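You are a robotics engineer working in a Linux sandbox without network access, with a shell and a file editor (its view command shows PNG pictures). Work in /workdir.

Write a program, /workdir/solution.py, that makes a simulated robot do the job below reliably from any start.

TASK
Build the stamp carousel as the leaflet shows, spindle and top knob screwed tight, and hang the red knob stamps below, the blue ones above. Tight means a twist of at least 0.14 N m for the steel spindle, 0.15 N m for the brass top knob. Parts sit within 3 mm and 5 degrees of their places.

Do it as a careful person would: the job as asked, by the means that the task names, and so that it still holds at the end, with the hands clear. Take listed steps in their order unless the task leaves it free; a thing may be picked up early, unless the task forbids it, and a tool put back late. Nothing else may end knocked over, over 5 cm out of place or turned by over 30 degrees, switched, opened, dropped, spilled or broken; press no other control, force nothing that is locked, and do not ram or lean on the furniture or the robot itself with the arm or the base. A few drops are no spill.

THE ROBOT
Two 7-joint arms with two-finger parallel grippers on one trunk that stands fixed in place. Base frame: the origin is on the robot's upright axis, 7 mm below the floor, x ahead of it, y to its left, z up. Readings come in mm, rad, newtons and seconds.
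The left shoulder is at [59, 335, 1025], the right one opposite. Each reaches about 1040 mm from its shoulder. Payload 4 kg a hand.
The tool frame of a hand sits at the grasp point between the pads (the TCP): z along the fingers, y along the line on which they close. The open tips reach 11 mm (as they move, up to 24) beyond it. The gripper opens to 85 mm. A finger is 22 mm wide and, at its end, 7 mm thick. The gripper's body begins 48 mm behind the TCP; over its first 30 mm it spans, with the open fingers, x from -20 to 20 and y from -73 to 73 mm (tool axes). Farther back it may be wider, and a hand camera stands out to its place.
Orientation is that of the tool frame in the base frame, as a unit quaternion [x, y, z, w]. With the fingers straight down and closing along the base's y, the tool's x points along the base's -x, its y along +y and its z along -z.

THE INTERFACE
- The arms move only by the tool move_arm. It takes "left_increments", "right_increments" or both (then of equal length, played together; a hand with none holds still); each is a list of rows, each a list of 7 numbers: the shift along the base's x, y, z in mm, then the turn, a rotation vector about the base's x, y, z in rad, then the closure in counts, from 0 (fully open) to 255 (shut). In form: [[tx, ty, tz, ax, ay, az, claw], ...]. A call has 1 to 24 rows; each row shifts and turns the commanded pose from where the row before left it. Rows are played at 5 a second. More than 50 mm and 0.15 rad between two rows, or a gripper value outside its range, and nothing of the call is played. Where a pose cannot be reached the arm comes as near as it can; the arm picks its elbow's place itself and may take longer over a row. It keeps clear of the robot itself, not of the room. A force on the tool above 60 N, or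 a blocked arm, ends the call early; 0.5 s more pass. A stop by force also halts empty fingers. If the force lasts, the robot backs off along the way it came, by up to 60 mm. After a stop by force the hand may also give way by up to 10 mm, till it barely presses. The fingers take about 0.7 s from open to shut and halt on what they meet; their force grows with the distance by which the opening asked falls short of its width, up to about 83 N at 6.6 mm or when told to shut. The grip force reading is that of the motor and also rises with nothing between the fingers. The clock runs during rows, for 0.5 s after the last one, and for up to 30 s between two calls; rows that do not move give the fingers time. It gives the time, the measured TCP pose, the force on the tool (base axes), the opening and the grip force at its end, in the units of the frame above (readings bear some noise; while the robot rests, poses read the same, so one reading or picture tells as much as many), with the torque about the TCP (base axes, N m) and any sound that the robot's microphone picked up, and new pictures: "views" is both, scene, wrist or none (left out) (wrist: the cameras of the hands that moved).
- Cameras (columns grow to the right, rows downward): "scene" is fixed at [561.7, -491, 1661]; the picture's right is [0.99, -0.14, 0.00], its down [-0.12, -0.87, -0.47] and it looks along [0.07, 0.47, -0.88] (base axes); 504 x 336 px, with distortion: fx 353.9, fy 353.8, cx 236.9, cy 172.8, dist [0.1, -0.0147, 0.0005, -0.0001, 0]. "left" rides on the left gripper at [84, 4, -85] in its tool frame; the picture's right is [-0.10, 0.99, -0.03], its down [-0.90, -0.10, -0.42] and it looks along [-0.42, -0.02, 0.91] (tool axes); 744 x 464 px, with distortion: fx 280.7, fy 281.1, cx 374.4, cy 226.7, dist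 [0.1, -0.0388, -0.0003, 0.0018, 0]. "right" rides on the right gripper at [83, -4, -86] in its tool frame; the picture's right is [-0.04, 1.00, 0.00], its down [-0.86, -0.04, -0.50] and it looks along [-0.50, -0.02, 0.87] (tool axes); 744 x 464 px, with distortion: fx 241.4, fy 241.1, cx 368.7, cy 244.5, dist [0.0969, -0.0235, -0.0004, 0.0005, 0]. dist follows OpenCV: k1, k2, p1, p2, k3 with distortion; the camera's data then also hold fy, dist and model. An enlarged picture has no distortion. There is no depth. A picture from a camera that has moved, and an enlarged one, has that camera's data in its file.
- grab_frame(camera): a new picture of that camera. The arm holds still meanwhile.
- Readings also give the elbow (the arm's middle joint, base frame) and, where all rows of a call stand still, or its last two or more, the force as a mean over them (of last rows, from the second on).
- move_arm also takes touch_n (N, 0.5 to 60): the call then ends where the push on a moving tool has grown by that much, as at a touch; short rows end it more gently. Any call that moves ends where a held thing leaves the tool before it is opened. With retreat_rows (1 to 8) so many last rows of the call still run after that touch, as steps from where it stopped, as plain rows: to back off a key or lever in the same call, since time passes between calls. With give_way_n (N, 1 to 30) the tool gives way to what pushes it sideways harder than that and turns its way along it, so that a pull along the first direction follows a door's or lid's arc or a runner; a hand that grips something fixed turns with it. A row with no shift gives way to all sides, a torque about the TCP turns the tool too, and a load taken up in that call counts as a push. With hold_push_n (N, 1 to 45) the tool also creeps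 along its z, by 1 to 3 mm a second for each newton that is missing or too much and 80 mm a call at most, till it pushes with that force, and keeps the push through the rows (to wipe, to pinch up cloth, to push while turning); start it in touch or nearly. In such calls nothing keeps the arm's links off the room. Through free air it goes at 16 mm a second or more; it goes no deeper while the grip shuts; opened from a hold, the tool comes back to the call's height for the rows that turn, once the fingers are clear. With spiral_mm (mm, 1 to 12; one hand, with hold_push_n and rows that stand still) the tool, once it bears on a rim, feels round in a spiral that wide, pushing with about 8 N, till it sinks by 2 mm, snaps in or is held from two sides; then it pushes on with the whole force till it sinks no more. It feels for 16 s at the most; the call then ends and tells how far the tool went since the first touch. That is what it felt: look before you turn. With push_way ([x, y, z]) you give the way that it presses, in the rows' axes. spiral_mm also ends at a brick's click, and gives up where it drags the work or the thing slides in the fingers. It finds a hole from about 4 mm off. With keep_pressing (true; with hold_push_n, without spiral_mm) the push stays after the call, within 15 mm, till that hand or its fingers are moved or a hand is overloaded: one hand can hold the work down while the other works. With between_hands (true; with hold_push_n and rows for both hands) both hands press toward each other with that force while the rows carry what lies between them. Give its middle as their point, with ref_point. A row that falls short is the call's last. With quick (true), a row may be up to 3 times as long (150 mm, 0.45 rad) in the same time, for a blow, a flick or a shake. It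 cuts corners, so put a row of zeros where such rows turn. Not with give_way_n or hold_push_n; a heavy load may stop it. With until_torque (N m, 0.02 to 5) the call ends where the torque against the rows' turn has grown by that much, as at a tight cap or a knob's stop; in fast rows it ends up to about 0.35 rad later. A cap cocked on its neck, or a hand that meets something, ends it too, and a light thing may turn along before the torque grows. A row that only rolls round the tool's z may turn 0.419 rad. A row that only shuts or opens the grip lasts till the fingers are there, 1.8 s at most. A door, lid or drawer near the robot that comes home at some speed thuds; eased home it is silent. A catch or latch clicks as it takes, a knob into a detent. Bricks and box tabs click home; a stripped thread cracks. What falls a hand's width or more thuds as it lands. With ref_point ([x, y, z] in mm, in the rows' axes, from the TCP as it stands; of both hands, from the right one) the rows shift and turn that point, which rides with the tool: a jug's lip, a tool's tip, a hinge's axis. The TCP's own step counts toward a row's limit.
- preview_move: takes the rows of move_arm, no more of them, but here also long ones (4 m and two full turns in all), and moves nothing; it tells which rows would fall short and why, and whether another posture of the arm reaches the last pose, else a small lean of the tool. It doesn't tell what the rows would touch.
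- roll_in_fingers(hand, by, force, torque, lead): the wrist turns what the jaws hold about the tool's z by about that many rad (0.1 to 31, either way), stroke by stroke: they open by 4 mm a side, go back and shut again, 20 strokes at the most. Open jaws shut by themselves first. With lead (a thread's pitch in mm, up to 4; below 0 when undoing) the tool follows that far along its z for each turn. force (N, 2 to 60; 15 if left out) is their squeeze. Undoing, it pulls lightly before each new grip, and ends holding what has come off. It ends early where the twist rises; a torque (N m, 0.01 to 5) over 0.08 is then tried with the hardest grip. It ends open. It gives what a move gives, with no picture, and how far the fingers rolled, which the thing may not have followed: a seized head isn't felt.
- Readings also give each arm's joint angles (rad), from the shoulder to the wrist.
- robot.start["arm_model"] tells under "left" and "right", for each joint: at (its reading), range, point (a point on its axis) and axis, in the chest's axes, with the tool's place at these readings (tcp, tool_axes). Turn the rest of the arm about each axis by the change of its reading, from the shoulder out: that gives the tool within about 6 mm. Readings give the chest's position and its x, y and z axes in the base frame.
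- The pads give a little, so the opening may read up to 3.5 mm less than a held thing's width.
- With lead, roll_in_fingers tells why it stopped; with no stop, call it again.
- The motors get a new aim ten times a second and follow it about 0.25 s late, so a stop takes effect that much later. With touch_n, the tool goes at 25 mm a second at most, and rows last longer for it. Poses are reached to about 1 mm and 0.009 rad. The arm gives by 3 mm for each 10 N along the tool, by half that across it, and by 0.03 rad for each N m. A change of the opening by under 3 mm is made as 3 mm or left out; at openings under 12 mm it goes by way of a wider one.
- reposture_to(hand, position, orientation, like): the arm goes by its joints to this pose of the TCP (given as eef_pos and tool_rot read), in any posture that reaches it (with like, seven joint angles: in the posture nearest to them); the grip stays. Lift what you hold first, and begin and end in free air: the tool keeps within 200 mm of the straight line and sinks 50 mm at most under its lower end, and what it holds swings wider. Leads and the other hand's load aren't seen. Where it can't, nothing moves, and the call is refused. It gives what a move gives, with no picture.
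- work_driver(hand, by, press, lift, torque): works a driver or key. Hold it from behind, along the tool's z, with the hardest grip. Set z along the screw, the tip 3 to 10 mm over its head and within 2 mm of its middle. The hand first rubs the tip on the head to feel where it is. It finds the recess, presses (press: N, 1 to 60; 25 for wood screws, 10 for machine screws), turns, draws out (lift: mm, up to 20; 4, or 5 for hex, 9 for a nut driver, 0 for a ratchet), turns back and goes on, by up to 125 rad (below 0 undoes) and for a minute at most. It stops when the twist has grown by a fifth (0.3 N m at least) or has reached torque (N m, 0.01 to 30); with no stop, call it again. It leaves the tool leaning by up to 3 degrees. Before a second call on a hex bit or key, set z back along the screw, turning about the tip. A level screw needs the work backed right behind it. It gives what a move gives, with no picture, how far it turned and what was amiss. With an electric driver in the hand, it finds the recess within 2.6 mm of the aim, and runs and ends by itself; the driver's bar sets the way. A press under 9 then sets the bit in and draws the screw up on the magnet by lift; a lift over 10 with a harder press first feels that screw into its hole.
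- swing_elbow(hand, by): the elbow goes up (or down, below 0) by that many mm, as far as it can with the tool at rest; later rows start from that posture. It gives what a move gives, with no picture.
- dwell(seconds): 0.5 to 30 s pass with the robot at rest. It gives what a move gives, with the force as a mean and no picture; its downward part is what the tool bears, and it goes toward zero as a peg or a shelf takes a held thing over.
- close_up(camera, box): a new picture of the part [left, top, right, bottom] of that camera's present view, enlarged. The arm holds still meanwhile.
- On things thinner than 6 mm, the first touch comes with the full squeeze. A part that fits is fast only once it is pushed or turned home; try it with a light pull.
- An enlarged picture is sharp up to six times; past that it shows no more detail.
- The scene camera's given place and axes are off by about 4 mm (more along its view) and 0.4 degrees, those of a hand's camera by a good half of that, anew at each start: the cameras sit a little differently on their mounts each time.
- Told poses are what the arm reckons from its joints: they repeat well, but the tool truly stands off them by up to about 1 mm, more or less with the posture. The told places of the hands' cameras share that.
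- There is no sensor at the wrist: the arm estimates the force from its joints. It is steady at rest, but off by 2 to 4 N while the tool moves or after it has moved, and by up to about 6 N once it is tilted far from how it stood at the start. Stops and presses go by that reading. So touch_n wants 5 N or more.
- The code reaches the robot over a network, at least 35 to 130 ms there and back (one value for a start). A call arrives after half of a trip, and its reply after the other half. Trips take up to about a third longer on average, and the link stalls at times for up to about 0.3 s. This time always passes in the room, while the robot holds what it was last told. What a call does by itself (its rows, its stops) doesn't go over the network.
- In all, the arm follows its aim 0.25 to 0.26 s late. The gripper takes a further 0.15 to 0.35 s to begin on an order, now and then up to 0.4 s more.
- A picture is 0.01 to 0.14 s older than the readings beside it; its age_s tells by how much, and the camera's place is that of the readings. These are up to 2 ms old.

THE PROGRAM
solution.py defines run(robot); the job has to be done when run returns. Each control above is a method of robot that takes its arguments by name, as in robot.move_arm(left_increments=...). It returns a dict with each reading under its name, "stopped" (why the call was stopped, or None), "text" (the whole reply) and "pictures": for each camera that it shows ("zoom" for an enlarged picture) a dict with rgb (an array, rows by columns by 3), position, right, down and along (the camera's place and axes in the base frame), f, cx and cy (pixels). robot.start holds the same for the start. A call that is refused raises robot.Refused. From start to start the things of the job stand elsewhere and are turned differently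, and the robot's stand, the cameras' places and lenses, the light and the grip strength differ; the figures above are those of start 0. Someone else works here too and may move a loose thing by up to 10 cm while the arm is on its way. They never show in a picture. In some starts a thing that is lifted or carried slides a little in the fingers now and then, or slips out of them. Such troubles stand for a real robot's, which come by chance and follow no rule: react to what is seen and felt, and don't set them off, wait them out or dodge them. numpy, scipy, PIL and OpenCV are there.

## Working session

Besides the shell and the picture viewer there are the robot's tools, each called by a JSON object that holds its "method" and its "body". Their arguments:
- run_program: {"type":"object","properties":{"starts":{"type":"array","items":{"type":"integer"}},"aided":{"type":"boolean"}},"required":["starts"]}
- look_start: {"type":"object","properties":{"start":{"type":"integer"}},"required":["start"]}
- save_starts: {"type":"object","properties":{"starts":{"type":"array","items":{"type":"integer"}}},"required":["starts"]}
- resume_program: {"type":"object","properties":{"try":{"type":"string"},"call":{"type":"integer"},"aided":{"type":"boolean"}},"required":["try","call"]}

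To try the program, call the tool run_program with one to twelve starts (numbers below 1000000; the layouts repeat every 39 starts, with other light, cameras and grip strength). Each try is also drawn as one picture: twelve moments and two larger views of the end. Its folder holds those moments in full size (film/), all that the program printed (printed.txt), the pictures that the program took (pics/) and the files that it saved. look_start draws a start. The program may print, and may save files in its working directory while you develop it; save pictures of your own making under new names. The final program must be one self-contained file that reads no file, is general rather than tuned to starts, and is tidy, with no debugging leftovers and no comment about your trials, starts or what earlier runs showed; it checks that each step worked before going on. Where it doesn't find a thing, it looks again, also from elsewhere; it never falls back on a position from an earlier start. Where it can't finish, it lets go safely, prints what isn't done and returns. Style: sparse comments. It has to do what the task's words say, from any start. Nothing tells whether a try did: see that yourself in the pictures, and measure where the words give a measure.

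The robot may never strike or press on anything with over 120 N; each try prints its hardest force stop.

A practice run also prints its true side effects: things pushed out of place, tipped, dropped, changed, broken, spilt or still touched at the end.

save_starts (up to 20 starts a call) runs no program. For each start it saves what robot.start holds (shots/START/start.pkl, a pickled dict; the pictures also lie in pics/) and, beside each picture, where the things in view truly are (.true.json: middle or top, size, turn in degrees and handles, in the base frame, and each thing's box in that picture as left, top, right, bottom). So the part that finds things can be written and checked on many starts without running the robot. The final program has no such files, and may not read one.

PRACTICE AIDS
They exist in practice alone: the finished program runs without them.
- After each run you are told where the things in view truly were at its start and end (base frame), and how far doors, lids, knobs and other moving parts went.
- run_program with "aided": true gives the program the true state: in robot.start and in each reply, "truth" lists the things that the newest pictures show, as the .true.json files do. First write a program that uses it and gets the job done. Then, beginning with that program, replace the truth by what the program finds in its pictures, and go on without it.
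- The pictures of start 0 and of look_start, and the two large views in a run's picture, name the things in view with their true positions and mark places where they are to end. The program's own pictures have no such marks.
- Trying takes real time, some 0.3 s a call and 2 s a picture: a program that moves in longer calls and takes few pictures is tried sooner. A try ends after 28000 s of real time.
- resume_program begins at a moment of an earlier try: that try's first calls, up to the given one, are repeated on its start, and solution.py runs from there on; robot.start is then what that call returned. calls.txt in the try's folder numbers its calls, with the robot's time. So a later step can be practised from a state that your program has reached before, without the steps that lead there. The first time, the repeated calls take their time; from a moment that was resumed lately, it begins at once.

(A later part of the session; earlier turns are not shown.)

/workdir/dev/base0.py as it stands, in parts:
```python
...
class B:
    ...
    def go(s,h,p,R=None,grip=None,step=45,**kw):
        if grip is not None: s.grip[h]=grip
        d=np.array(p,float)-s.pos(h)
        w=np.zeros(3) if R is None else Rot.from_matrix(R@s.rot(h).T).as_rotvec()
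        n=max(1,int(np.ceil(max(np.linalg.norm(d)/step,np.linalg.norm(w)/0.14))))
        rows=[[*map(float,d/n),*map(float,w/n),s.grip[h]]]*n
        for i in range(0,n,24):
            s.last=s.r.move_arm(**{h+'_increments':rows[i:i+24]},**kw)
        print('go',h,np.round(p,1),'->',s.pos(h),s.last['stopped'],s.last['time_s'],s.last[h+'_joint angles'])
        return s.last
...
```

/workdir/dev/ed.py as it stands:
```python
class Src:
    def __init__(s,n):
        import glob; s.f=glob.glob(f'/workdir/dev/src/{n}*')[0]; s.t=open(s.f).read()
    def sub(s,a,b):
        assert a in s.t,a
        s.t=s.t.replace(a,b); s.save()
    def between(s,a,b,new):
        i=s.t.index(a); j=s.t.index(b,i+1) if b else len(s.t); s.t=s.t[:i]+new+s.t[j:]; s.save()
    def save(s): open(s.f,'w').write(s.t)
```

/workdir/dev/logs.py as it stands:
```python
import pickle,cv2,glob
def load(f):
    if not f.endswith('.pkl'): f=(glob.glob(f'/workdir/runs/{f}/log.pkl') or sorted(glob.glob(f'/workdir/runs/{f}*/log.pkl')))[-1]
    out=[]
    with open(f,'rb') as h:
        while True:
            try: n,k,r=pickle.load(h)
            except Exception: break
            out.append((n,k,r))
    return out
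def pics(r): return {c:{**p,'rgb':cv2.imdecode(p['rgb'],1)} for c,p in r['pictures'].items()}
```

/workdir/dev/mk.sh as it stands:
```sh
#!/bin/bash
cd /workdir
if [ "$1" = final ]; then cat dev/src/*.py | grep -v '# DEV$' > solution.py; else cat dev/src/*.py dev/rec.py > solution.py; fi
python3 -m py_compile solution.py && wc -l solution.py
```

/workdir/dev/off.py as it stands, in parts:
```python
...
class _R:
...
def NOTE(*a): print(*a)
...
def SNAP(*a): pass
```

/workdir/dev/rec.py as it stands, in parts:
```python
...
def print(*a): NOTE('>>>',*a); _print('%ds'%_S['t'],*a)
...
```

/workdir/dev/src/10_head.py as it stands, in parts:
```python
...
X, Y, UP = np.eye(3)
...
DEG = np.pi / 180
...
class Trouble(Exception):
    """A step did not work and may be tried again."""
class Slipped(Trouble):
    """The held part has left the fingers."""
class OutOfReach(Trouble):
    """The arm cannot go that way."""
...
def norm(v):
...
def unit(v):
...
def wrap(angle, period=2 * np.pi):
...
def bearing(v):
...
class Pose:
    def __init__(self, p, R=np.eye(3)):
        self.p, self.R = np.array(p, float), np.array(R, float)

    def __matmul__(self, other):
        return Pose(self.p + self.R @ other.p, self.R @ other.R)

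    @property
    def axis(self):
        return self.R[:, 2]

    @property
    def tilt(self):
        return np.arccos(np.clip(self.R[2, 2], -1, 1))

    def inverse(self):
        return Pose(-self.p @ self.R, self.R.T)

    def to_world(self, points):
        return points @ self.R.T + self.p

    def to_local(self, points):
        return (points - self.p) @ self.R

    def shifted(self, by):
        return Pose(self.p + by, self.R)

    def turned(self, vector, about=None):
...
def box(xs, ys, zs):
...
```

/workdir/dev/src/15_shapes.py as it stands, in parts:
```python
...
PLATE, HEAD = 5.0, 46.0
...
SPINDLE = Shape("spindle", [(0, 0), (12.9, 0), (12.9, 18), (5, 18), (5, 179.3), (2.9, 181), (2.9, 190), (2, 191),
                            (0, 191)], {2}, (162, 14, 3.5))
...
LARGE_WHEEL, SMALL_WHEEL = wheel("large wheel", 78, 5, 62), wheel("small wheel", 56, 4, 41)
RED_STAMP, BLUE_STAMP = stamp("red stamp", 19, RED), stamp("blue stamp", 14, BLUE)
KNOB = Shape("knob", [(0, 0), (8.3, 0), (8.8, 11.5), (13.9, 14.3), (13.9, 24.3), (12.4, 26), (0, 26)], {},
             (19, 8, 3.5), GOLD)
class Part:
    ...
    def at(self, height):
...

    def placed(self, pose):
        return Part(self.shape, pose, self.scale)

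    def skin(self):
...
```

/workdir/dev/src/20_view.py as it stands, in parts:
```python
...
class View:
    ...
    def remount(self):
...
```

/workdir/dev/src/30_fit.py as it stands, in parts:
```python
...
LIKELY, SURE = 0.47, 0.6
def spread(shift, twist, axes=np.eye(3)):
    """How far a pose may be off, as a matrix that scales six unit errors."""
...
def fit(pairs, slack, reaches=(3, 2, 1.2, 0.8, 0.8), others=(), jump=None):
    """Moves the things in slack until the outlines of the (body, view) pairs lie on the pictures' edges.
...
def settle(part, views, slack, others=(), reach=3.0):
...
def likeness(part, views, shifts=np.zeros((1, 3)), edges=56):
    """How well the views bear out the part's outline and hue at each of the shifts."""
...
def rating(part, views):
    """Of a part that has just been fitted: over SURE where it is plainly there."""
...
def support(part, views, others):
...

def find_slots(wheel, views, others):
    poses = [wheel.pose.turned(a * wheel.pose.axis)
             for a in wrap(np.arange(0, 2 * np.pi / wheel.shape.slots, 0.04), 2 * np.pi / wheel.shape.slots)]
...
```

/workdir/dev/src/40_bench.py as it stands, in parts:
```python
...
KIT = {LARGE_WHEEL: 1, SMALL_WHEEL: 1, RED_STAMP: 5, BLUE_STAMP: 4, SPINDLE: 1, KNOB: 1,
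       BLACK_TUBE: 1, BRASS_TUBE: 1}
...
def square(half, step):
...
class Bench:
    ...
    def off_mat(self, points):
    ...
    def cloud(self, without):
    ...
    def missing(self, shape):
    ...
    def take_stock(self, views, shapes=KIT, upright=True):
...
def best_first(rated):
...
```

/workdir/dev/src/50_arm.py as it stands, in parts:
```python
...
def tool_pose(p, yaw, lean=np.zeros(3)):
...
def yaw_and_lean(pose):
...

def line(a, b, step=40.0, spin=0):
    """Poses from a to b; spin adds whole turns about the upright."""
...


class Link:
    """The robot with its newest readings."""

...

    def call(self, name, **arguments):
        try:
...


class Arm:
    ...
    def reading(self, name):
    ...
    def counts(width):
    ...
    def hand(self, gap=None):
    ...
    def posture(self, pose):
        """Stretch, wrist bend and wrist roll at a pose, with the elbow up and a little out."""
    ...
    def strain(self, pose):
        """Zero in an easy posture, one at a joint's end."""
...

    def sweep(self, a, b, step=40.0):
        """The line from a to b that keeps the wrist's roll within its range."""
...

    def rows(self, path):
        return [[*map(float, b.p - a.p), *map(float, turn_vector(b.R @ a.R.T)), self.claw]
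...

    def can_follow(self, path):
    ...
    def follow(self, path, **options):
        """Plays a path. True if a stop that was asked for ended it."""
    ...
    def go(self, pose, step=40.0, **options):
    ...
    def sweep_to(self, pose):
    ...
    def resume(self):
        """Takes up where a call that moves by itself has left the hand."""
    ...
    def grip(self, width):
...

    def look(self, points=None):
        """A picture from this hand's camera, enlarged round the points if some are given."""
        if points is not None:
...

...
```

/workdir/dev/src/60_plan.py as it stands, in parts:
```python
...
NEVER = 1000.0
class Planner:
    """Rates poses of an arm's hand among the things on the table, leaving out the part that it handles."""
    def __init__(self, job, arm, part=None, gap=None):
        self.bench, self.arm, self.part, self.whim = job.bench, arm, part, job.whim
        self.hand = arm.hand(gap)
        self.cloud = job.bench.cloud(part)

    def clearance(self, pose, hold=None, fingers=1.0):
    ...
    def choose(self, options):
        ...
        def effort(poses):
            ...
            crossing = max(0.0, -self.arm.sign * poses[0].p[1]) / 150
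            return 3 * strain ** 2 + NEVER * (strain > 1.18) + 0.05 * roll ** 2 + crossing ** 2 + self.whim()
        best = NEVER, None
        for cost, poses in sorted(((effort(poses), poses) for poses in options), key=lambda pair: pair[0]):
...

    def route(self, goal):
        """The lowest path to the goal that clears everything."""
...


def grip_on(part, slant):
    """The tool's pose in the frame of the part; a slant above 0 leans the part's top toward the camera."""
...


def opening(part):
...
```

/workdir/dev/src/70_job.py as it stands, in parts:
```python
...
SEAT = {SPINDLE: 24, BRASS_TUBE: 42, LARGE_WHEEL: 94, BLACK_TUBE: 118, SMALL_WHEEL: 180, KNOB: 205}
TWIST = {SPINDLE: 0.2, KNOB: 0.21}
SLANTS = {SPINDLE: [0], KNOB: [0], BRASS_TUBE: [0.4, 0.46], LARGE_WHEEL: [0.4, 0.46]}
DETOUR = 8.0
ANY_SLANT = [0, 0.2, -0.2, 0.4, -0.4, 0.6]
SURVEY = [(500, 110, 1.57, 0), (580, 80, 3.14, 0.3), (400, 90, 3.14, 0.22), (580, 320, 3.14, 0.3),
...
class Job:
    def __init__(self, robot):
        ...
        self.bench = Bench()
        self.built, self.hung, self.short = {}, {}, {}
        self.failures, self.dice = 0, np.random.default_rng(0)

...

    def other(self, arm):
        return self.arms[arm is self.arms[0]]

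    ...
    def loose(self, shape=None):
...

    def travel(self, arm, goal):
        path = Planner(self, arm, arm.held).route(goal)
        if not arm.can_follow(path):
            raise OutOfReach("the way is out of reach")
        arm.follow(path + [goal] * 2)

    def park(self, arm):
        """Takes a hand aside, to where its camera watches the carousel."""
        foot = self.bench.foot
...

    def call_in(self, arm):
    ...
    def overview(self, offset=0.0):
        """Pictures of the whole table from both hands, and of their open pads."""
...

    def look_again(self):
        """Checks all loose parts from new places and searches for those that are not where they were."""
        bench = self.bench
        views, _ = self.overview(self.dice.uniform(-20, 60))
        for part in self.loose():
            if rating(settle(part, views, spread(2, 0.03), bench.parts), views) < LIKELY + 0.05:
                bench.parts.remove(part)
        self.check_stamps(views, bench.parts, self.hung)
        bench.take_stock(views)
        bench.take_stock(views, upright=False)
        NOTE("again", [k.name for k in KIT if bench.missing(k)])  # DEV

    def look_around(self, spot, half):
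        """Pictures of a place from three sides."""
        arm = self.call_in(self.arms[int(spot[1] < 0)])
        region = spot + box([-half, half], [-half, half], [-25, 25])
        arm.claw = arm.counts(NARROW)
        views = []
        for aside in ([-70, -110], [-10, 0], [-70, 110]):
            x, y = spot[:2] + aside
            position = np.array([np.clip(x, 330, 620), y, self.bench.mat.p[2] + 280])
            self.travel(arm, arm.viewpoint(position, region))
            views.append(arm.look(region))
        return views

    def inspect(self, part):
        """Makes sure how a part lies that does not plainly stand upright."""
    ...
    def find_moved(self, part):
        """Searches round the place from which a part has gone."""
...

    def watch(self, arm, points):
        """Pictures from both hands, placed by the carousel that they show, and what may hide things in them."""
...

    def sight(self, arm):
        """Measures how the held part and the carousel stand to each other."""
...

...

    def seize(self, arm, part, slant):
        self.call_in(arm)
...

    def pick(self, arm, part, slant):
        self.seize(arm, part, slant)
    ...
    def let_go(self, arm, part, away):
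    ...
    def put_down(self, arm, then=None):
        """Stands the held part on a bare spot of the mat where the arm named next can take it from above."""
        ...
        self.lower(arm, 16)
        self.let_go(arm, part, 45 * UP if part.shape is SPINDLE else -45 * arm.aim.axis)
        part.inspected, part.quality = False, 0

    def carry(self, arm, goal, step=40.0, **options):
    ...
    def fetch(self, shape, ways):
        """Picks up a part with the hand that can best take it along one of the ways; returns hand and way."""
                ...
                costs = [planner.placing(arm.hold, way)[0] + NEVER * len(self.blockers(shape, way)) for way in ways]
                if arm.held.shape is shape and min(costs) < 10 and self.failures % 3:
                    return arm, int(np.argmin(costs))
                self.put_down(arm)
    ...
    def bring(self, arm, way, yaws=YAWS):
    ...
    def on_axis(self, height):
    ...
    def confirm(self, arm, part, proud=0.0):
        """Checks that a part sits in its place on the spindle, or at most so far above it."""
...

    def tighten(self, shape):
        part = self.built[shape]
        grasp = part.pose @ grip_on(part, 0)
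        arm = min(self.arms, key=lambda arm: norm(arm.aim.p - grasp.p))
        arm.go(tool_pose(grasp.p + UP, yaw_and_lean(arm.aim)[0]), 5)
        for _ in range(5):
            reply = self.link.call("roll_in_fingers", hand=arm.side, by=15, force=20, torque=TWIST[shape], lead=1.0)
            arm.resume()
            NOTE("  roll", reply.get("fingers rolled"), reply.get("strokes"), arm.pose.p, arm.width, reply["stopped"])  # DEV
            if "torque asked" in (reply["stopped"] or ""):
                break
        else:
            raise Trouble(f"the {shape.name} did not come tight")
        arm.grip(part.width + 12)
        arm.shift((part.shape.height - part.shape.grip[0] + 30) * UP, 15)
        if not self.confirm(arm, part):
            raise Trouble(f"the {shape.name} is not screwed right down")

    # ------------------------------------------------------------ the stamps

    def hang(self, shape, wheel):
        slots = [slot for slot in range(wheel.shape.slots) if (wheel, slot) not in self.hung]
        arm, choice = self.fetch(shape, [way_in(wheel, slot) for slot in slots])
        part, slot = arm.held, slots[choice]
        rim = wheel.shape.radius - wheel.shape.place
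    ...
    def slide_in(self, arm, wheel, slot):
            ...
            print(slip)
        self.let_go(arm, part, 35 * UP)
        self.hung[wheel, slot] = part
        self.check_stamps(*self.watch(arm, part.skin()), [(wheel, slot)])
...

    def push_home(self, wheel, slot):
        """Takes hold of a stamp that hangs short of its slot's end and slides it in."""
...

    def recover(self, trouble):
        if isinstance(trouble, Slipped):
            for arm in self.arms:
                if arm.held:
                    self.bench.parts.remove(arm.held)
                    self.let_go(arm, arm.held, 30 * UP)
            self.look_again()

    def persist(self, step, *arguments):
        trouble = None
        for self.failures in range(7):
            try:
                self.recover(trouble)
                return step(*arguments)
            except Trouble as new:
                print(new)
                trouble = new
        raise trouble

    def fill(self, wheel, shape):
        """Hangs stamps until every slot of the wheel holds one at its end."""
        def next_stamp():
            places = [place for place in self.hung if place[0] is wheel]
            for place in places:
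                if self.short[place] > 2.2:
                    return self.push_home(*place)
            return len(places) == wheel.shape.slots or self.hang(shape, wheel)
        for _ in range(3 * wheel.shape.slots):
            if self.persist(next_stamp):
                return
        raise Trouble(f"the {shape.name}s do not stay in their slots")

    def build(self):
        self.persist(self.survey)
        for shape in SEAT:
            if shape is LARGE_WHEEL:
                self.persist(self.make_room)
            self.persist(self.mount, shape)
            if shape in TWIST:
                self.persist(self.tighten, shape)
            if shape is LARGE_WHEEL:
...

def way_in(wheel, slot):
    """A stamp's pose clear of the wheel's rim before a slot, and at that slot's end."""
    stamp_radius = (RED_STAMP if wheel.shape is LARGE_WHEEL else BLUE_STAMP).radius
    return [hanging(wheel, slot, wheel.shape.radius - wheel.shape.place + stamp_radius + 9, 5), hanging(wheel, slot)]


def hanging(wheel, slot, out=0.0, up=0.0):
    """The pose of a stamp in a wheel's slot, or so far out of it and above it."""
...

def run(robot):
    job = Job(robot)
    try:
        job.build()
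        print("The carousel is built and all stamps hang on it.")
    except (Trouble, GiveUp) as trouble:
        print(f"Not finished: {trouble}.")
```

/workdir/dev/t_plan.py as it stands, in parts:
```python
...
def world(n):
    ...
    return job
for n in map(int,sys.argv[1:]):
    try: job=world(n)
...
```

```bash
cd /workdir && cp -r dev/src dev/src_v12 && cat > /tmp/e1.py <<'EOF'
import sys; sys.path.insert(0,'/workdir/dev')
from ed import Src
s=Src('50')
s.between('def line(a, b','class Link','''def line(a, b, step=40.0, spin=0, bow=np.zeros(3)):
    """Poses from a to b; spin adds whole turns about the upright, bow bends the way."""
    (yaw_a, lean_a), (yaw_b, lean_b) = yaw_and_lean(a), yaw_and_lean(b)
    yaw, lean = wrap(yaw_b - yaw_a) + 2 * np.pi * spin, lean_b - lean_a
    count = int(max(norm(b.p - a.p + np.pi * bow) / step, (abs(yaw) + norm(lean)) / 0.14)) + 1
    return [tool_pose(a.p + t * (b.p - a.p) + np.sin(np.pi * t) * bow, yaw_a + t * yaw, lean_a + t * lean)
            for t in np.arange(1, count + 1) / count]


''')
s.between('    def sweep(self','    def rows(','''    def eased(self, pose, most):
        """The pose, leant outward if the arm would else be stretched farther than this."""
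        out = unit((pose.p - self.shoulder) * [1, 1, 0])
        return pose.turned(max(0.0, self.posture(pose)[0] - most) / 270 * np.cross(out, UP))

    def sweep(self, a, b, step=40.0, bow=np.zeros(3)):
        """The line from a to b that keeps the wrist's roll within its range."""
        def last_roll(spin):
            rolls = np.unwrap([self.posture(pose)[2] for pose in [a] + line(a, b, 40, spin)[::3] + [b]])
            rolls += 2 * np.pi * round((self.sign * self.reading("joint angles")[6] - rolls[0]) / (2 * np.pi))
            return abs(rolls[-1])
        return line(a, b, step, min((0, -1, 1), key=last_roll), bow)

''')
s=Src('60')
s.sub('''            return 3 * strain ** 2 + NEVER * (strain > 1.18) + 0.05 * roll ** 2 + crossing ** 2 + self.whim()
''','''            whim = self.whim(self.arm) + self.whim(self.arm, round(roll))
            return 3 * strain ** 2 + NEVER * (strain > 1.18) + 0.05 * roll ** 2 + crossing ** 2 + whim
''')
s.sub('''        self.hand = arm.hand(gap)
        self.cloud = job.bench.cloud(part)
''','''        self.hand, self.other_hand = arm.hand(gap), job.other(arm).aim.p
        self.cloud = job.bench.cloud(part)
''')
s.between('    def route(self','def grip_on','''    def route(self, goal, stretch):
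        """The lowest path to the goal that clears everything and, on the way, stretches the arm only so far."""
        arm, start = self.arm, self.arm.aim
        ends = [(pose.p, arm.posture(pose)[0]) for pose in (start, goal)]
        aside = np.cross(goal.p - start.p, UP)

        def eased(pose):
            return arm.eased(pose, max(stretch, *(there - 0.2 * norm(pose.p - p) for p, there in ends)))

        def passable(pose, bowed):
            if bowed and (arm.strain(pose) > 1 or norm(pose.p - self.other_hand) < 280 or self.bench.off_mat(pose.p) > 30):
                return False
            return self.clearance(pose, arm.hold) > np.clip(norm(pose.p - goal.p) / 2, 3, 18)
        for height in min(start.p[2], goal.p[2]) + np.arange(0, 500, 20):
            a, b = (pose.shifted(max(0.0, height - pose.p[2]) * UP) for pose in (start, goal))
            for share in (0, 0.2, -0.2, 0.45, -0.45):
                across = arm.sweep(a, b, 20, share * aside)
                if all(passable(eased(pose), share) for pose in across[::-4] + across):
                    path = [eased(pose) for pose in line(start, a) + arm.sweep(a, b, 40, share * aside) + line(b, goal, 30)]
                    return [pose for pair in itertools.pairwise([start] + path) for pose in line(*pair, 48)]
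        raise OutOfReach("no free way was found")


''')
s=Src('70')
s.between('        self.failures, self.dice','    def other(','''        self.failures, self.whims, self.dice = 0, {}, np.random.default_rng(0)

    def whim(self, *choice):
        """A random cost of a choice, so that each new attempt at a step differs from the last."""
        return self.failures * self.whims.setdefault((self.failures, *choice), self.dice.random())

''')
s.sub('''    @property
    def carousel(self):
        return [self.bench.foot, *self.built.values(), *self.hung.values()]
''','''    @property
    def core(self):
        return [self.bench.foot, *self.built.values()]

    @property
    def wheels(self):
        return [part for part in self.core if part.shape.slots]

    @property
    def carousel(self):
        return [*self.core, *self.hung.values()]
''')
s.between('    def travel(self','    def park(','''    def travel(self, arm, goal):
        for stretch in (710, 660):
            path = Planner(self, arm, arm.held).route(goal, stretch)
            if arm.can_follow(path):
                return arm.follow(path + [goal] * 2)
        raise OutOfReach("the way is out of reach")

''')
s.between('    def look_again(self','    def look_around(','''    def look_again(self):
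        """Checks all parts from new places and searches for those that are not where they were."""
        bench = self.bench
        views, _ = self.overview(self.dice.uniform(-20, 60))
        shifts = square(108, 3)
        shift = shifts[sum(likeness(part, views, shifts) for part in [bench.foot, *self.wheels]).argmax()]
        if norm(shift) > 4:
            self.shift_carousel(shift)
            for arm in self.arms:
                arm.perch = None
        for part in self.loose():
            if rating(settle(part, views, spread(2, 0.03), bench.parts), views) < LIKELY + 0.05:
                bench.parts.remove(part)
        if self.wheels:
            self.review()
        bench.take_stock(views)
        bench.take_stock(views, upright=False)
        NOTE("again", shift, [k.name for k in KIT if bench.missing(k)])  # DEV

    def review(self):
        """Takes both hands clear and checks every slot."""
        for arm in self.arms:
            self.park(arm)
        self.check_slots(self.arms[0], self.wheels)

''')
s.between('    def watch(self','    def sight(','''    def shift_carousel(self, by):
        for part in self.carousel:
            part.pose = part.pose.shifted(by)

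    def set_wheel(self, wheel, pose):
        """Gives a wheel a pose and takes its stamps along; returns them all."""
        wheel.pose = pose
        places = [place for place in self.hung if place[0] is wheel]
        for place in places:
            self.hung[place].pose = hanging(*place, self.short.get(place, 0.0))
        return [wheel, *(self.hung[place] for place in places)]

    def watch(self, arm, points):
        """Pictures from both hands, placed by the carousel that they show, and what may hide things in them."""
        points = np.vstack([points, *(part.skin() for part in self.carousel)])
        points = (points[:, None] + box([-6, 6], [-6, 6], [-6, 6])).reshape(-1, 3)
        views = [hand.look(points) for hand in (arm, self.other(arm))]
        others = self.bench.parts + [views[0].hand]
        for view in views:
            fit([(part, view) for part in self.core], {view: spread([1.5, 1.5, 0.8], 0, view.tool.R.T)}, (3, 1.5),
                others, jump=view)
        slack = {view: spread(0.6, 0.0005) for view in views}
        for wheel in self.wheels:
            backing = [(sum(support(part, views, others) for part in self.set_wheel(wheel, pose)), pose)
                       for pose in turns(wheel)]
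            self.set_wheel(wheel, best_first(backing)[0][1])
            slack[wheel] = spread(0.2, [0.005, 0.005, 0.015])
        fit(list(itertools.product(self.core, views)), slack, (2, 1.2, 0.8), others)
        NOTE("  watch", views[0].tool.R @ views[0].error[:3], views[1].error[:3], [round(p.quality, 2) for p in self.core], [bearing(w.pose.R[:, 0]) / DEG for w in self.wheels])  # DEV
        if max(part.quality for part in self.core) < 0.42:
            SNAP("lost", views, self.carousel, others)  # DEV
            raise Trouble("the carousel is not where it was")
        drift = views[0].tool.R @ views[0].error[:3]
        self.shift_carousel(-drift)
        for view in views:
            view.error[:3] -= drift @ view.tool.R
            view.remount()
        return views, others

''')
s.between('    def seize(self','    def pick(','''    def reach_round(self, arm, part, slant):
        """Brings the open fingers round a part, after a last look at it."""
        self.call_in(arm)
        arm.claw = arm.counts(opening(part))
        _, poses = Planner(self, arm, part, opening(part)).grasp(slant)
        if not poses:
            raise Trouble(f"there is no room to grasp the {part.shape.name}")
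        grasp = poses[-1]
        back = part.pose.axis if part.pose.tilt < 0.6 and part not in self.hung.values() else -grasp.axis
        self.travel(arm, grasp.shifted((part.shape.height - part.shape.grip[0] + 36) * back))
        before = part.at(part.shape.grip[0])
        view = arm.look(part.middle + (part.skin() - part.middle) * 1.3)
        found = settle(part.placed(part.pose), [view], spread([2, 2, 0.4], [0.01, 0.01, 0.03]),
                       [other for other in self.bench.parts if other is not part])
        moved = found.at(part.shape.grip[0]) - before
        NOTE("pick", part.shape.name, arm.side, slant, before, moved, found.quality); SNAP("pick", [view], [found])  # DEV
        if found.quality < 0.45 or norm(moved) > 5:
            if part in self.loose():
                self.find_moved(part)
            raise Trouble(f"the {part.shape.name} is not where it was")
        part.pose, hover = found.pose, arm.aim
        if arm.go(grasp.shifted(moved), 5, touch_n=9):
            arm.go(hover, 15)
            part.doubt()
            raise Trouble(f"the fingers met something beside the {part.shape.name}")
        return hover

    def seize(self, arm, part, slant):
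        hover = self.reach_round(arm, part, slant)
        arm.grip(part.width - part.shape.grip[2])
        if not -4 < arm.width - part.width < 2.5:
            self.let_go(arm, part, hover.p - arm.aim.p)
            part.doubt()
            raise Trouble(f"the fingers did not close on the {part.shape.name}")
        hold = arm.pose.inverse() @ part.pose
        arm.held, arm.hold = part, hold.shifted(-Y * arm.pose.to_local(part.at(part.shape.grip[0]))[1])

''')
s.sub('''        self.let_go(arm, part, 45 * UP if part.shape is SPINDLE else -45 * arm.aim.axis)
        part.inspected, part.quality = False, 0
''','''        self.let_go(arm, part, -45 * arm.aim.axis)
        part.doubt()
''')
s.sub('''                if arm.held.shape is shape and min(costs) < 10 and self.failures % 3:
''','''                if arm.held.shape is shape and min(costs) < 15:
''')
s.between('    def tighten(self','    # ------------------------------------------------------------ the stamps','''    def tighten(self, shape):
        part = self.built[shape]
        grasp = part.pose @ grip_on(part, 0)
        arm = min(self.arms, key=lambda arm: norm(arm.aim.p - grasp.p))
        if norm(arm.aim.p - grasp.p) > 15:
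            arm = min(self.arms, key=lambda arm: Planner(self, arm, part, opening(part)).grasp(0)[0])
            self.reach_round(arm, part, 0)
        arm.go(tool_pose(grasp.p + UP, yaw_and_lean(arm.aim)[0]), 5)
        tight = any(arm.roll(TWIST[shape]) for _ in range(4)) or arm.twist_pressing(TWIST[shape])
        arm.grip(part.width + 12)
        arm.shift((part.shape.height - part.shape.grip[0] + 30) * UP, 15)
        if not (self.confirm(arm, part) and tight):
            raise Trouble(f"the {shape.name} is not screwed down tight")
        self.tight.add(shape)

''')
s.sub('''        self.built, self.hung, self.short = {}, {}, {}
''','''        self.built, self.hung, self.short, self.tight = {}, {}, {}, set()
''')
s.between('    def hang(self','        part, slot = arm.held','''    def hang(self, wheel, slots):
        arm, choice = self.fetch(STAMPS[wheel.shape], [way_in(wheel, slot) for slot in slots])
''')
s.between('        self.let_go(arm, part, 35 * UP)\n        self.hung','    def push_home','''        self.let_go(arm, part, -35 * arm.aim.axis)
        self.hung[wheel, slot], self.short[wheel, slot] = part, 0.0
        self.check_slots(arm, [wheel])
        if (wheel, slot) not in self.hung:
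            raise Slipped(f"the {part.shape.name} does not hang in its slot")

    def check_slots(self, arm, wheels):
        """Finds which slots hold a stamp, and how far from the slot's end it hangs."""
        views, others = self.watch(arm, self.bench.foot.skin())
        for place in [(wheel, slot) for wheel in wheels for slot in range(wheel.shape.slots)]:
            known, home = self.hung.get(place), hanging(*place)
            rest = [other for other in others if other is not known]
            guesses = [Part(STAMPS[place[0].shape], hanging(*place, out), self.bench.scale) for out in range(0, 14, 2)]
            found = settle(max(guesses, key=lambda guess: support(guess, views, rest)), views,
                           spread([1.5, 1.2, 0.5], [0.01, 0.01, 0], home.R), rest)
            hue = max(likeness(found, [view], edges=0)[0] for view in views)
            if known or found.quality > 0.3: NOTE("    hung", place[1], home.to_local(found.middle), found.pose.tilt / DEG, found.quality, found.evidence, hue)  # DEV
            if found.evidence > 30 and found.quality > 0.5 and hue > 0.4:
                if not known:
                    self.hung[place] = found
                    self.bench.parts.append(found)
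                self.hung[place].pose, self.short[place] = found.pose, home.to_local(found.at(HEAD))[0]
            elif known and found.evidence > 30 and hue < 0.3:
                self.bench.parts.remove(self.hung.pop(place))
        SNAP("hung", views, self.carousel, others)  # DEV

''')
s.between('    def recover(self','def way_in','''    def recover(self, trouble):
        """After a slip, and after every third failure, empties the hands and looks at everything anew."""
        slipped = isinstance(trouble, Slipped)
        if slipped or self.failures % 3 == 0:
            for arm in self.arms:
                if arm.held and slipped:
                    self.bench.parts.remove(arm.held)
                    self.let_go(arm, arm.held, -30 * arm.aim.axis)
                elif arm.held:
                    self.put_down(arm)
            self.look_again()

    def persist(self, step, *arguments):
        trouble = None
        for self.failures in range(ATTEMPTS):
            try:
                if trouble and step != self.survey:
                    self.recover(trouble)
                return step(*arguments)
            except Trouble as new:
                print(f"Trying again: {new}.")
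                trouble = new
        raise trouble

    def next_stamp(self, wheel):
        """Hangs or moves one stamp; False if every slot of the wheel holds one at its end already."""
        empty = [slot for slot in range(wheel.shape.slots) if (wheel, slot) not in self.hung]
        short = [place for place in self.hung if place[0] is wheel and self.short[place] > SHORT]
        if short:
            self.push_home(*short[0])
        elif empty:
            self.hang(wheel, empty)
        return bool(short or empty)

    def fill(self, wheel):
        """True if there was anything to do."""
        for count in range(3 * wheel.shape.slots):
            if not self.persist(self.next_stamp, wheel):
                return count > 0
        raise Trouble(f"the {STAMPS[wheel.shape].name}s do not stay in their slots")

    def build(self):
        self.persist(self.survey)
        for shape in SEAT:
            if shape is LARGE_WHEEL:
                self.persist(self.make_room)
            self.persist(self.mount, shape)
            if shape in TWIST:
                self.persist(self.tighten, shape)
            if shape is LARGE_WHEEL:
                self.fill(self.built[LARGE_WHEEL])
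        self.fill(self.built[SMALL_WHEEL])
        for _ in range(3):
            self.persist(self.review)
            if not any([self.fill(wheel) for wheel in self.wheels]):
                break

    def stand_clear(self):
        for arm in sorted(self.arms, key=lambda arm: not arm.held):
            if arm.held:
                self.put_down(arm)
            if self.bench.parts:
                self.park(arm)

    def undone(self):
        steps = [f"the {shape.name} is not on" for shape in SEAT if shape not in self.built]
        steps += [f"the {shape.name} is not tight" for shape in TWIST if shape in self.built.keys() - self.tight]
        for wheel, shape in STAMPS.items():
            home = sum(part.shape is shape and self.short[place] <= SHORT for place, part in self.hung.items())
            if home < wheel.slots:
                steps.append(f"{wheel.slots - home} of the {shape.name}s are not in place")
        return steps


''')
s.between('def way_in','def hanging','''def way_in(wheel, slot):
    """A stamp's pose clear of the wheel's rim before a slot, and at that slot's end."""
    clear = wheel.shape.radius - wheel.shape.place + STAMPS[wheel.shape].radius + 9
    return [hanging(wheel, slot, clear, 5), hanging(wheel, slot)]


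''')
s.between('def run(robot)',None,'''def run(robot):
    job = Job(robot)
    for work in (job.build, functools.partial(job.persist, job.stand_clear)):
        try:
            work()
        except Exception as error:
            print(f"Stopped: {error}.")
            import traceback; NOTE(traceback.format_exc()[-900:])  # DEV
    undone = job.undone()
    print(f"Not done: {'; '.join(undone)}." if undone else "The carousel is built and all stamps hang on it.")
''')
s.sub('DETOUR = 8.0\n','STAMPS = {LARGE_WHEEL: RED_STAMP, SMALL_WHEEL: BLUE_STAMP}\nATTEMPTS, DETOUR, SHORT = 8, 8.0, 2.0\n')
s=Src('30')
s.between('def find_slots',None,'''def turns(wheel):
    pitch = 2 * np.pi / wheel.shape.slots
    return [wheel.pose.turned(angle * wheel.pose.axis) for angle in wrap(np.arange(0, pitch, 0.04), pitch)]


def find_slots(wheel, views, others):
    others = [other for other in others if other is not wheel]
    wheel.pose = max(turns(wheel), key=lambda pose: support(wheel.placed(pose), views, others))


''')
s=Src('15')
s.sub('''    def placed(self, pose):
''','''    def doubt(self):
        self.quality, self.inspected = 0.0, False

    def placed(self, pose):
''')
s=Src('50')
s.sub('''    def look(self, points=None):
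''','''    def roll(self, twist):
        """Screws in what is between the fingers by some turns. True once it takes the twist."""
        reply = self.link.call("roll_in_fingers", hand=self.side, by=15, force=20, torque=twist, lead=1.0)
        self.resume()
        NOTE("  roll", reply.get("fingers rolled"), reply.get("strokes"), self.pose.p, self.width, reply["stopped"])  # DEV
        return "torque asked" in (reply["stopped"] or "")

    def twist_pressing(self, twist):
        """One stroke that presses down, lest the foot turn along. True if it meets the twist."""
        yaw = yaw_and_lean(self.aim)[0] + self.sign * self.reading("joint angles")[6]
        self.sweep_to(tool_pose(self.aim.p, yaw))
        self.grip(0)
        start = self.aim
        tight = self.follow([start] * 4 + [start.turned(-angle * UP) for angle in np.linspace(0.04, 0.8, 20)],
                            hold_push_n=8, until_torque=twist)
        self.resume()
        return tight

    def look(self, points=None):
''')
EOF
python3 /tmp/e1.py && dev/mk.sh && python3 - <<'EOF'
exec(open('/workdir/dev/off.py').read())
L=load('012_start1'); r=_R(); r.start={**L[0][2],'pictures':pics(L[0][2])}
link=Link(r); arms={s:Arm(link,s) for s in('left','right')}
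for i,(n,k,rep) in enumerate(L):
    link.now.update(rep)
    if i%45==3:
        print(i,[(a.side,'yaw %.2f roll %.2f q7 %.2f'%(yaw_and_lean(a.pose)[0],a.posture(a.pose)[2],a.reading('joint angles')[6])) for a in arms.values()])
EOF
```

```text
1778 solution.py
3 [('left', 'yaw 3.14 roll -0.06 q7 -0.04'), ('right', 'yaw -0.00 roll -2.35 q7 2.48')]
48 [('left', 'yaw 2.36 roll -0.06 q7 -0.15'), ('right', 'yaw 2.62 roll 0.03 q7 0.37')]
93 [('left', 'yaw -2.62 roll 0.20 q7 0.51'), ('right', 'yaw -3.14 roll 0.24 q7 0.31')]
138 [('left', 'yaw 3.08 roll -1.31 q7 -0.88'), ('right', 'yaw 2.62 roll 0.03 q7 0.41')]
183 [('left', 'yaw -2.62 roll 0.20 q7 -0.09'), ('right', 'yaw 2.62 roll 0.02 q7 0.41')]
228 [('left', 'yaw 3.14 roll -0.80 q7 -0.84'), ('right', 'yaw 2.61 roll 0.03 q7 0.41')]
273 [('left', 'yaw -2.62 roll 0.20 q7 0.21'), ('right', 'yaw -1.99 roll 0.01 q7 0.35')]
318 [('left', 'yaw 1.99 roll 0.17 q7 0.09'), ('right', 'yaw 2.62 roll 0.03 q7 0.38')]
363 [('left', 'yaw 2.37 roll -0.05 q7 -0.17'), ('right', 'yaw 2.62 roll 0.03 q7 0.38')]
408 [('left', 'yaw -2.62 roll 0.20 q7 0.24'), ('right', 'yaw -1.74 roll -0.37 q7 0.48')]
453 [('left', 'yaw 2.45 roll -0.01 q7 -0.10'), ('right', 'yaw 2.62 roll 0.03 q7 0.31')]
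498 [('left', 'yaw -2.62 roll 0.21 q7 0.26'), ('right', 'yaw 2.62 roll 0.03 q7 0.31')]
```

```bash
cd /workdir && cat > /tmp/e2.py <<'EOF'
import sys; sys.path.insert(0,'/workdir/dev')
from ed import Src
s=Src('70')
s.sub("found.quality > 0.5 and hue > 0.4:","found.quality > 0.5 and (known or hue > 0.4):")
s.sub("elif known and found.evidence > 30 and hue < 0.3:","elif known and found.evidence > 30 and found.quality < 0.4 and hue < 0.3:")
EOF
python3 /tmp/e2.py; dev/mk.sh; cat > dev/t_route.py <<'EOF'
# dry run of travel along all picks and places from truth
src=open('/workdir/dev/t_plan.py').read(); exec(src[:src.index('for n in map')])
for n in map(int,sys.argv[1:]):
    try: job=world(n)
    except IndexError: continue
    t0=time.time(); out=[]
    def travel(arm,goal):
        path=Planner(job,arm,arm.held).route(goal,710); rows=np.array(arm.rows(path))
        assert norm(rows[:,:3]).max()<50 and norm(rows[:,3:6]).max()<.15
        assert norm(path[-1].p-goal.p)<1e-6 and abs(path[-1].R-goal.R).max()<1e-6
        out.append('%d/%d/%.1f'%(len(path),max(p.p[2] for p in path),max(arm.strain(p) for p in path))); arm.aim=goal
        job.link.now[arm.side+'_joint angles']=[0,1,0,0,0,0,arm.sign*arm.posture(goal)[2]]
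    job.travel=travel
    def pick(arm,part,slant):
        job.call_in(arm); g=Planner(job,arm,part,opening(part)).grasp(slant)[1][-1]
        travel(arm,g.shifted(46*UP)); arm.held,arm.hold=part,g.inverse()@part.pose; arm.aim=g.shifted(30*UP)
    def move_over(part,then=None): out.append('RELAY'); part.pose=Pose([400,200*(then.sign if then else 1),part.pose.p[2]])
    job.pick=pick; job.move_over=move_over
    for a in job.arms: job.link.now[a.side+'_grip_width']=30; a.aim=tool_pose([460,a.sign*420,1060],np.pi); job.link.now[a.side+'_joint angles']=[0,1,0,0,0,0,0]
    def done(arm,pose): arm.aim=arm.aim.shifted(pose.p-(arm.aim@arm.hold).p-35*arm.aim.axis); p=arm.held; p.pose=pose; arm.held=arm.hold=None; return p
    try:
      for shape in SEAT:
        way=[job.on_axis(52 if shape is SPINDLE else 231),job.on_axis(SEAT[shape])]
        if not job.loose(shape): p=Part(shape,way[1],job.bench.scale); job.bench.parts.append(p)
        else: arm,_=job.fetch(shape,[way]); job.bring(arm,way); p=done(arm,way[1])
        job.built[shape]=p
        if shape in(LARGE_WHEEL,KNOB):
            wh=job.wheels[-1]; st=STAMPS[wh.shape]
            while job.loose(st) and (sl:=[k for k in range(wh.shape.slots) if (wh,k) not in job.hung]):
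                arm,j=job.fetch(st,[way_in(wh,k) for k in sl]); job.bring(arm,way_in(wh,sl[j])); job.hung[wh,sl[j]]=done(arm,hanging(wh,sl[j]))
    except Trouble as e: out.append('FAIL '+str(e))
    print(n,'%.0fs'%(time.time()-t0),len(out),' '.join(o for o in out if not o[0].isdigit() or float(o.split('/')[2])>1.0 or int(o.split('/')[1])>1100))
EOF
python3 dev/t_route.py 0 12 17 5 9
```

```text
1778 solution.py
0 20s 40 22/1001/1.1 15/1054/1.1
12 26s 22 RELAY RELAY RELAY RELAY RELAY FAIL no good grasp on the red stamp was found
17 26s 39 RELAY RELAY
5 23s 37 RELAY
9 21s 35 
```

{"method": "run_program", "body": {"starts": [0,12,17,14], "aided": true}}

```text
start 0: the program ran to its end; ended at 1130 s after 527 calls; force stops 0; side effects: none; picture: runs/013_start0/film.png
truly, at the start (base frame, mm): iron carousel foot middle [639.0, 5.0, 771.0], turned 92.0 degrees; brass spacer tube middle [524.0, -112.0, 778.0], turned -167.0 degrees; large slotted wheel middle [694.0, 303.0, 765.0], turned -49.0 degrees; red knob stamp middle [474.0, 142.0, 783.0], turned -109.0 degrees; red knob stamp middle [688.0, -123.0, 783.0], turned -168.0 degrees; red knob stamp middle [783.0, -278.0, 779.0], turned 163.0 degrees; red knob stamp middle [724.0, -190.0, 783.0], turned -144.0 degrees; red knob stamp middle [669.0, -176.0, 783.0], turned 22.0 degrees; black spacer tube middle [791.0, 55.0, 775.0], turned 89.0 degrees; small slotted wheel middle [454.0, 313.0, 765.0], turned 116.0 degrees; blue knob stamp middle [755.0, -72.0, 783.0], turned 117.0 degrees; blue knob stamp middle [500.0, -67.0, 783.0], turned -105.0 degrees; blue knob stamp middle [662.0, -304.0, 776.0], turned 13.0 degrees; blue knob stamp middle [766.0, 142.0, 783.0], turned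 -145.0 degrees; steel spindle middle [688.0, 167.0, 842.0], turned 166.0 degrees; brass top knob middle [508.0, 40.0, 766.0], turned 169.0 degrees
truly, at the end (base frame, mm): iron carousel foot middle [637.0, 7.0, 771.0], turned 84.0 degrees; brass spacer tube middle [637.0, 7.0, 817.0], turned 169.0 degrees; large slotted wheel middle [637.0, 7.0, 852.0], turned 12.0 degrees; red knob stamp middle [644.0, 63.0, 831.0], turned -115.0 degrees; red knob stamp middle [585.0, 30.0, 831.0], turned 152.0 degrees; red knob stamp middle [693.0, 18.0, 831.0], turned -155.0 degrees; red knob stamp middle [666.0, -42.0, 831.0], turned -117.0 degrees; red knob stamp middle [599.0, -36.0, 831.0], turned -6.0 degrees; black spacer tube middle [637.0, 6.0, 892.0], turned 51.0 degrees; small slotted wheel middle [637.0, 6.0, 931.0], turned -168.0 degrees; blue knob stamp middle [645.0, -30.0, 911.0], turned -171.0 degrees; blue knob stamp middle [630.0, 43.0, 911.0], turned -124.0 degrees; blue knob stamp middle [601.0, -1.0, 911.0], turned 10.0 degrees; blue knob stamp middle [674.0, 14.0, 911.0], turned -118.0 degrees; steel spindle middle [637.0, 7.0, 864.0], turned 34.0 degrees; brass top knob middle [637.0, 7.0, 956.0], turned -145.0 degrees
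51s Trying again: the foot was not found.
367s Trying again: the brass tube did not go on.
733s Trying again: the knob is not where it was.
1129s The carousel is built and all stamps hang on it.

start 12: the program ran to its end; ended at 1149 s after 520 calls; force stops 0; side effects: none; picture: runs/013_start12/film.png
truly, at the start (base frame, mm): iron carousel foot middle [432.0, 133.0, 773.0], turned 3.0 degrees; brass spacer tube middle [605.0, 180.0, 780.0], turned -79.0 degrees; large slotted wheel middle [615.0, 272.0, 767.0], turned 19.0 degrees; red knob stamp middle [561.0, 140.0, 785.0], turned 70.0 degrees; red knob stamp middle [669.0, -260.0, 785.0], turned -19.0 degrees; red knob stamp middle [593.0, -186.0, 785.0], turned 168.0 degrees; red knob stamp middle [724.0, -217.0, 778.0], turned 113.0 degrees; red knob stamp middle [647.0, -64.0, 785.0], turned -109.0 degrees; black spacer tube middle [629.0, 58.0, 785.0], turned 106.0 degrees; small slotted wheel middle [450.0, 302.0, 767.0], turned 97.0 degrees; blue knob stamp middle [682.0, 115.0, 785.0], turned 3.0 degrees; blue knob stamp middle [639.0, -107.0, 785.0], turned -3.0 degrees; blue knob stamp middle [494.0, -343.0, 761.0], turned -1.0 degrees; blue knob stamp middle [530.0, -155.0, 785.0], turned -46.0 degrees; steel spindle middle [664.0, 162.0, 844.0], turned 74.0 degrees; brass top knob middle [384.0, 16.0, 761.0], turned -123.0 degrees
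truly, at the end (base frame, mm): iron carousel foot middle [431.0, 135.0, 773.0], turned -16.0 degrees; brass spacer tube middle [431.0, 135.0, 819.0], turned -3.0 degrees; large slotted wheel middle [431.0, 135.0, 854.0], turned -20.0 degrees; red knob stamp middle [467.0, 180.0, 833.0], turned 107.0 degrees; red knob stamp middle [429.0, 78.0, 833.0], turned 9.0 degrees; red knob stamp middle [377.0, 119.0, 833.0], turned -161.0 degrees; red knob stamp middle [400.0, 183.0, 833.0], turned 43.0 degrees; red knob stamp middle [485.0, 115.0, 833.0], turned -129.0 degrees; black spacer tube middle [431.0, 135.0, 894.0], turned 67.0 degrees; small slotted wheel middle [431.0, 135.0, 934.0], turned 88.0 degrees; blue knob stamp middle [432.0, 173.0, 913.0], turned -58.0 degrees; blue knob stamp middle [431.0, 97.0, 913.0], turned 55.0 degrees; blue knob stamp middle [468.0, 133.0, 913.0], turned -99.0 degrees; blue knob stamp middle [392.0, 136.0, 913.0], turned -95.0 degrees; steel spindle middle [431.0, 135.0, 867.0], turned -100.0 degrees; brass top knob middle [431.0, 135.0, 958.0], turned 134.0 degrees
297s Trying again: the brass tube could not be lined up.
339s Trying again: the part left the fingers.
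1148s The carousel is built and all stamps hang on it.

start 17: the program ran to its end; ended at 1128 s after 512 calls; force stops 0; side effects: none; picture: runs/013_start17/film.png
truly, at the start (base frame, mm): iron carousel foot middle [551.0, 13.0, 756.0], turned -93.0 degrees; brass spacer tube middle [621.0, 143.0, 764.0], turned 40.0 degrees; large slotted wheel middle [526.0, 257.0, 750.0], turned 38.0 degrees; red knob stamp middle [440.0, -350.0, 770.0], turned -147.0 degrees; red knob stamp middle [694.0, -257.0, 766.0], turned 89.0 degrees; red knob stamp middle [647.0, -74.0, 770.0], turned 107.0 degrees; red knob stamp middle [590.0, -331.0, 770.0], turned 115.0 degrees; red knob stamp middle [375.0, -308.0, 770.0], turned -112.0 degrees; black spacer tube middle [408.0, 35.0, 769.0], turned -141.0 degrees; small slotted wheel middle [327.0, 249.0, 750.0], turned 74.0 degrees; blue knob stamp middle [349.0, -11.0, 770.0], turned 109.0 degrees; blue knob stamp middle [394.0, -92.0, 770.0], turned 8.0 degrees; blue knob stamp middle [443.0, -27.0, 770.0], turned -91.0 degrees; blue knob stamp middle [582.0, -85.0, 770.0], turned 85.0 degrees; steel spindle middle [597.0, 98.0, 832.0], turned -28.0 degrees; brass top knob middle [342.0, -187.0, 743.0], turned -81.0 degrees
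truly, at the end (base frame, mm): iron carousel foot middle [551.0, 14.0, 756.0], turned -94.0 degrees; brass spacer tube middle [551.0, 14.0, 805.0], turned 40.0 degrees; large slotted wheel middle [551.0, 13.0, 842.0], turned 42.0 degrees; red knob stamp middle [539.0, -45.0, 820.0], turned -145.0 degrees; red knob stamp middle [492.0, 7.0, 820.0], turned 81.0 degrees; red knob stamp middle [596.0, 53.0, 820.0], turned 89.0 degrees; red knob stamp middle [603.0, -17.0, 820.0], turned 100.0 degrees; red knob stamp middle [527.0, 68.0, 820.0], turned -59.0 degrees; black spacer tube middle [551.0, 14.0, 885.0], turned -156.0 degrees; small slotted wheel middle [551.0, 14.0, 927.0], turned 5.0 degrees; blue knob stamp middle [592.0, 18.0, 905.0], turned -170.0 degrees; blue knob stamp middle [547.0, 53.0, 905.0], turned -4.0 degrees; blue knob stamp middle [555.0, -26.0, 905.0], turned -27.0 degrees; blue knob stamp middle [512.0, 10.0, 905.0], turned -29.0 degrees; steel spindle middle [551.0, 14.0, 856.0], turned -118.0 degrees; brass top knob middle [551.0, 14.0, 952.0], turned -75.0 degrees
1128s The carousel is built and all stamps hang on it.

start 14: the program ran to its end; ended at 700 s after 323 calls; force stops 0; side effects: none; picture: runs/013_start14/film.png
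truly, at the start (base frame, mm): iron carousel foot middle [423.0, -81.0, 773.0], turned -97.0 degrees; brass spacer tube middle [434.0, -209.0, 781.0], turned -156.0 degrees; large slotted wheel middle [550.0, 254.0, 768.0], turned 76.0 degrees; red knob stamp middle [378.0, -356.0, 786.0], turned 46.0 degrees; red knob stamp middle [243.0, 15.0, 778.0], turned 176.0 degrees; red knob stamp middle [445.0, -431.0, 778.0], turned 16.0 degrees; red knob stamp middle [311.0, -31.0, 786.0], turned -106.0 degrees; red knob stamp middle [379.0, -235.0, 786.0], turned -74.0 degrees; black spacer tube middle [594.0, -26.0, 763.0], turned 89.0 degrees; small slotted wheel middle [305.0, 260.0, 768.0], turned -59.0 degrees; blue knob stamp middle [514.0, -123.0, 786.0], turned 14.0 degrees; blue knob stamp middle [325.0, -291.0, 786.0], turned 139.0 degrees; blue knob stamp middle [554.0, -58.0, 786.0], turned -150.0 degrees; blue knob stamp middle [310.0, -351.0, 786.0], turned -74.0 degrees; steel spindle middle [516.0, 25.0, 846.0], turned 91.0 degrees; brass top knob middle [239.0, -89.0, 761.0], turned 44.0 degrees
truly, at the end (base frame, mm): iron carousel foot middle [423.0, -81.0, 773.0], turned -98.0 degrees; brass spacer tube middle [422.0, -81.0, 820.0], turned -156.0 degrees; large slotted wheel middle [422.0, -81.0, 856.0], turned 54.0 degrees; red knob stamp middle [368.0, -100.0, 835.0], turned 77.0 degrees; red knob stamp middle [477.0, -99.0, 835.0], turned 110.0 degrees; red knob stamp middle [388.0, -35.0, 835.0], turned 82.0 degrees; red knob stamp middle [456.0, -34.0, 835.0], turned -141.0 degrees; red knob stamp middle [422.0, -139.0, 835.0], turned -75.0 degrees; black spacer tube middle [594.0, -26.0, 763.0], turned 89.0 degrees; small slotted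 wheel middle [305.0, 260.0, 768.0], turned -59.0 degrees; blue knob stamp middle [531.0, -242.0, 786.0], turned -61.0 degrees; blue knob stamp middle [325.0, -291.0, 786.0], turned 139.0 degrees; blue knob stamp middle [554.0, -58.0, 786.0], turned -150.0 degrees; blue knob stamp middle [310.0, -351.0, 786.0], turned -74.0 degrees; steel spindle middle [423.0, -81.0, 868.0], turned -36.0 degrees; brass top knob middle [239.0, -89.0, 761.0], turned 44.0 degrees
609s Trying again: there is no room to grasp the black tube.
609s Trying again: there is no room to grasp the black tube.
609s Trying again: there is no room to grasp the black tube.
650s Trying again: there is no room to grasp the black tube.
650s Trying again: there is no room to grasp the black tube.
650s Trying again: there is no room to grasp the black tube.
697s Trying again: there is no room to grasp the black tube.
697s Trying again: there is no room to grasp the black tube.
697s Stopped: there is no room to grasp the black tube.
697s Not done: the black tube is not on; the small wheel is not on; the knob is not on; 4 of the blue stamps are not in place.
```

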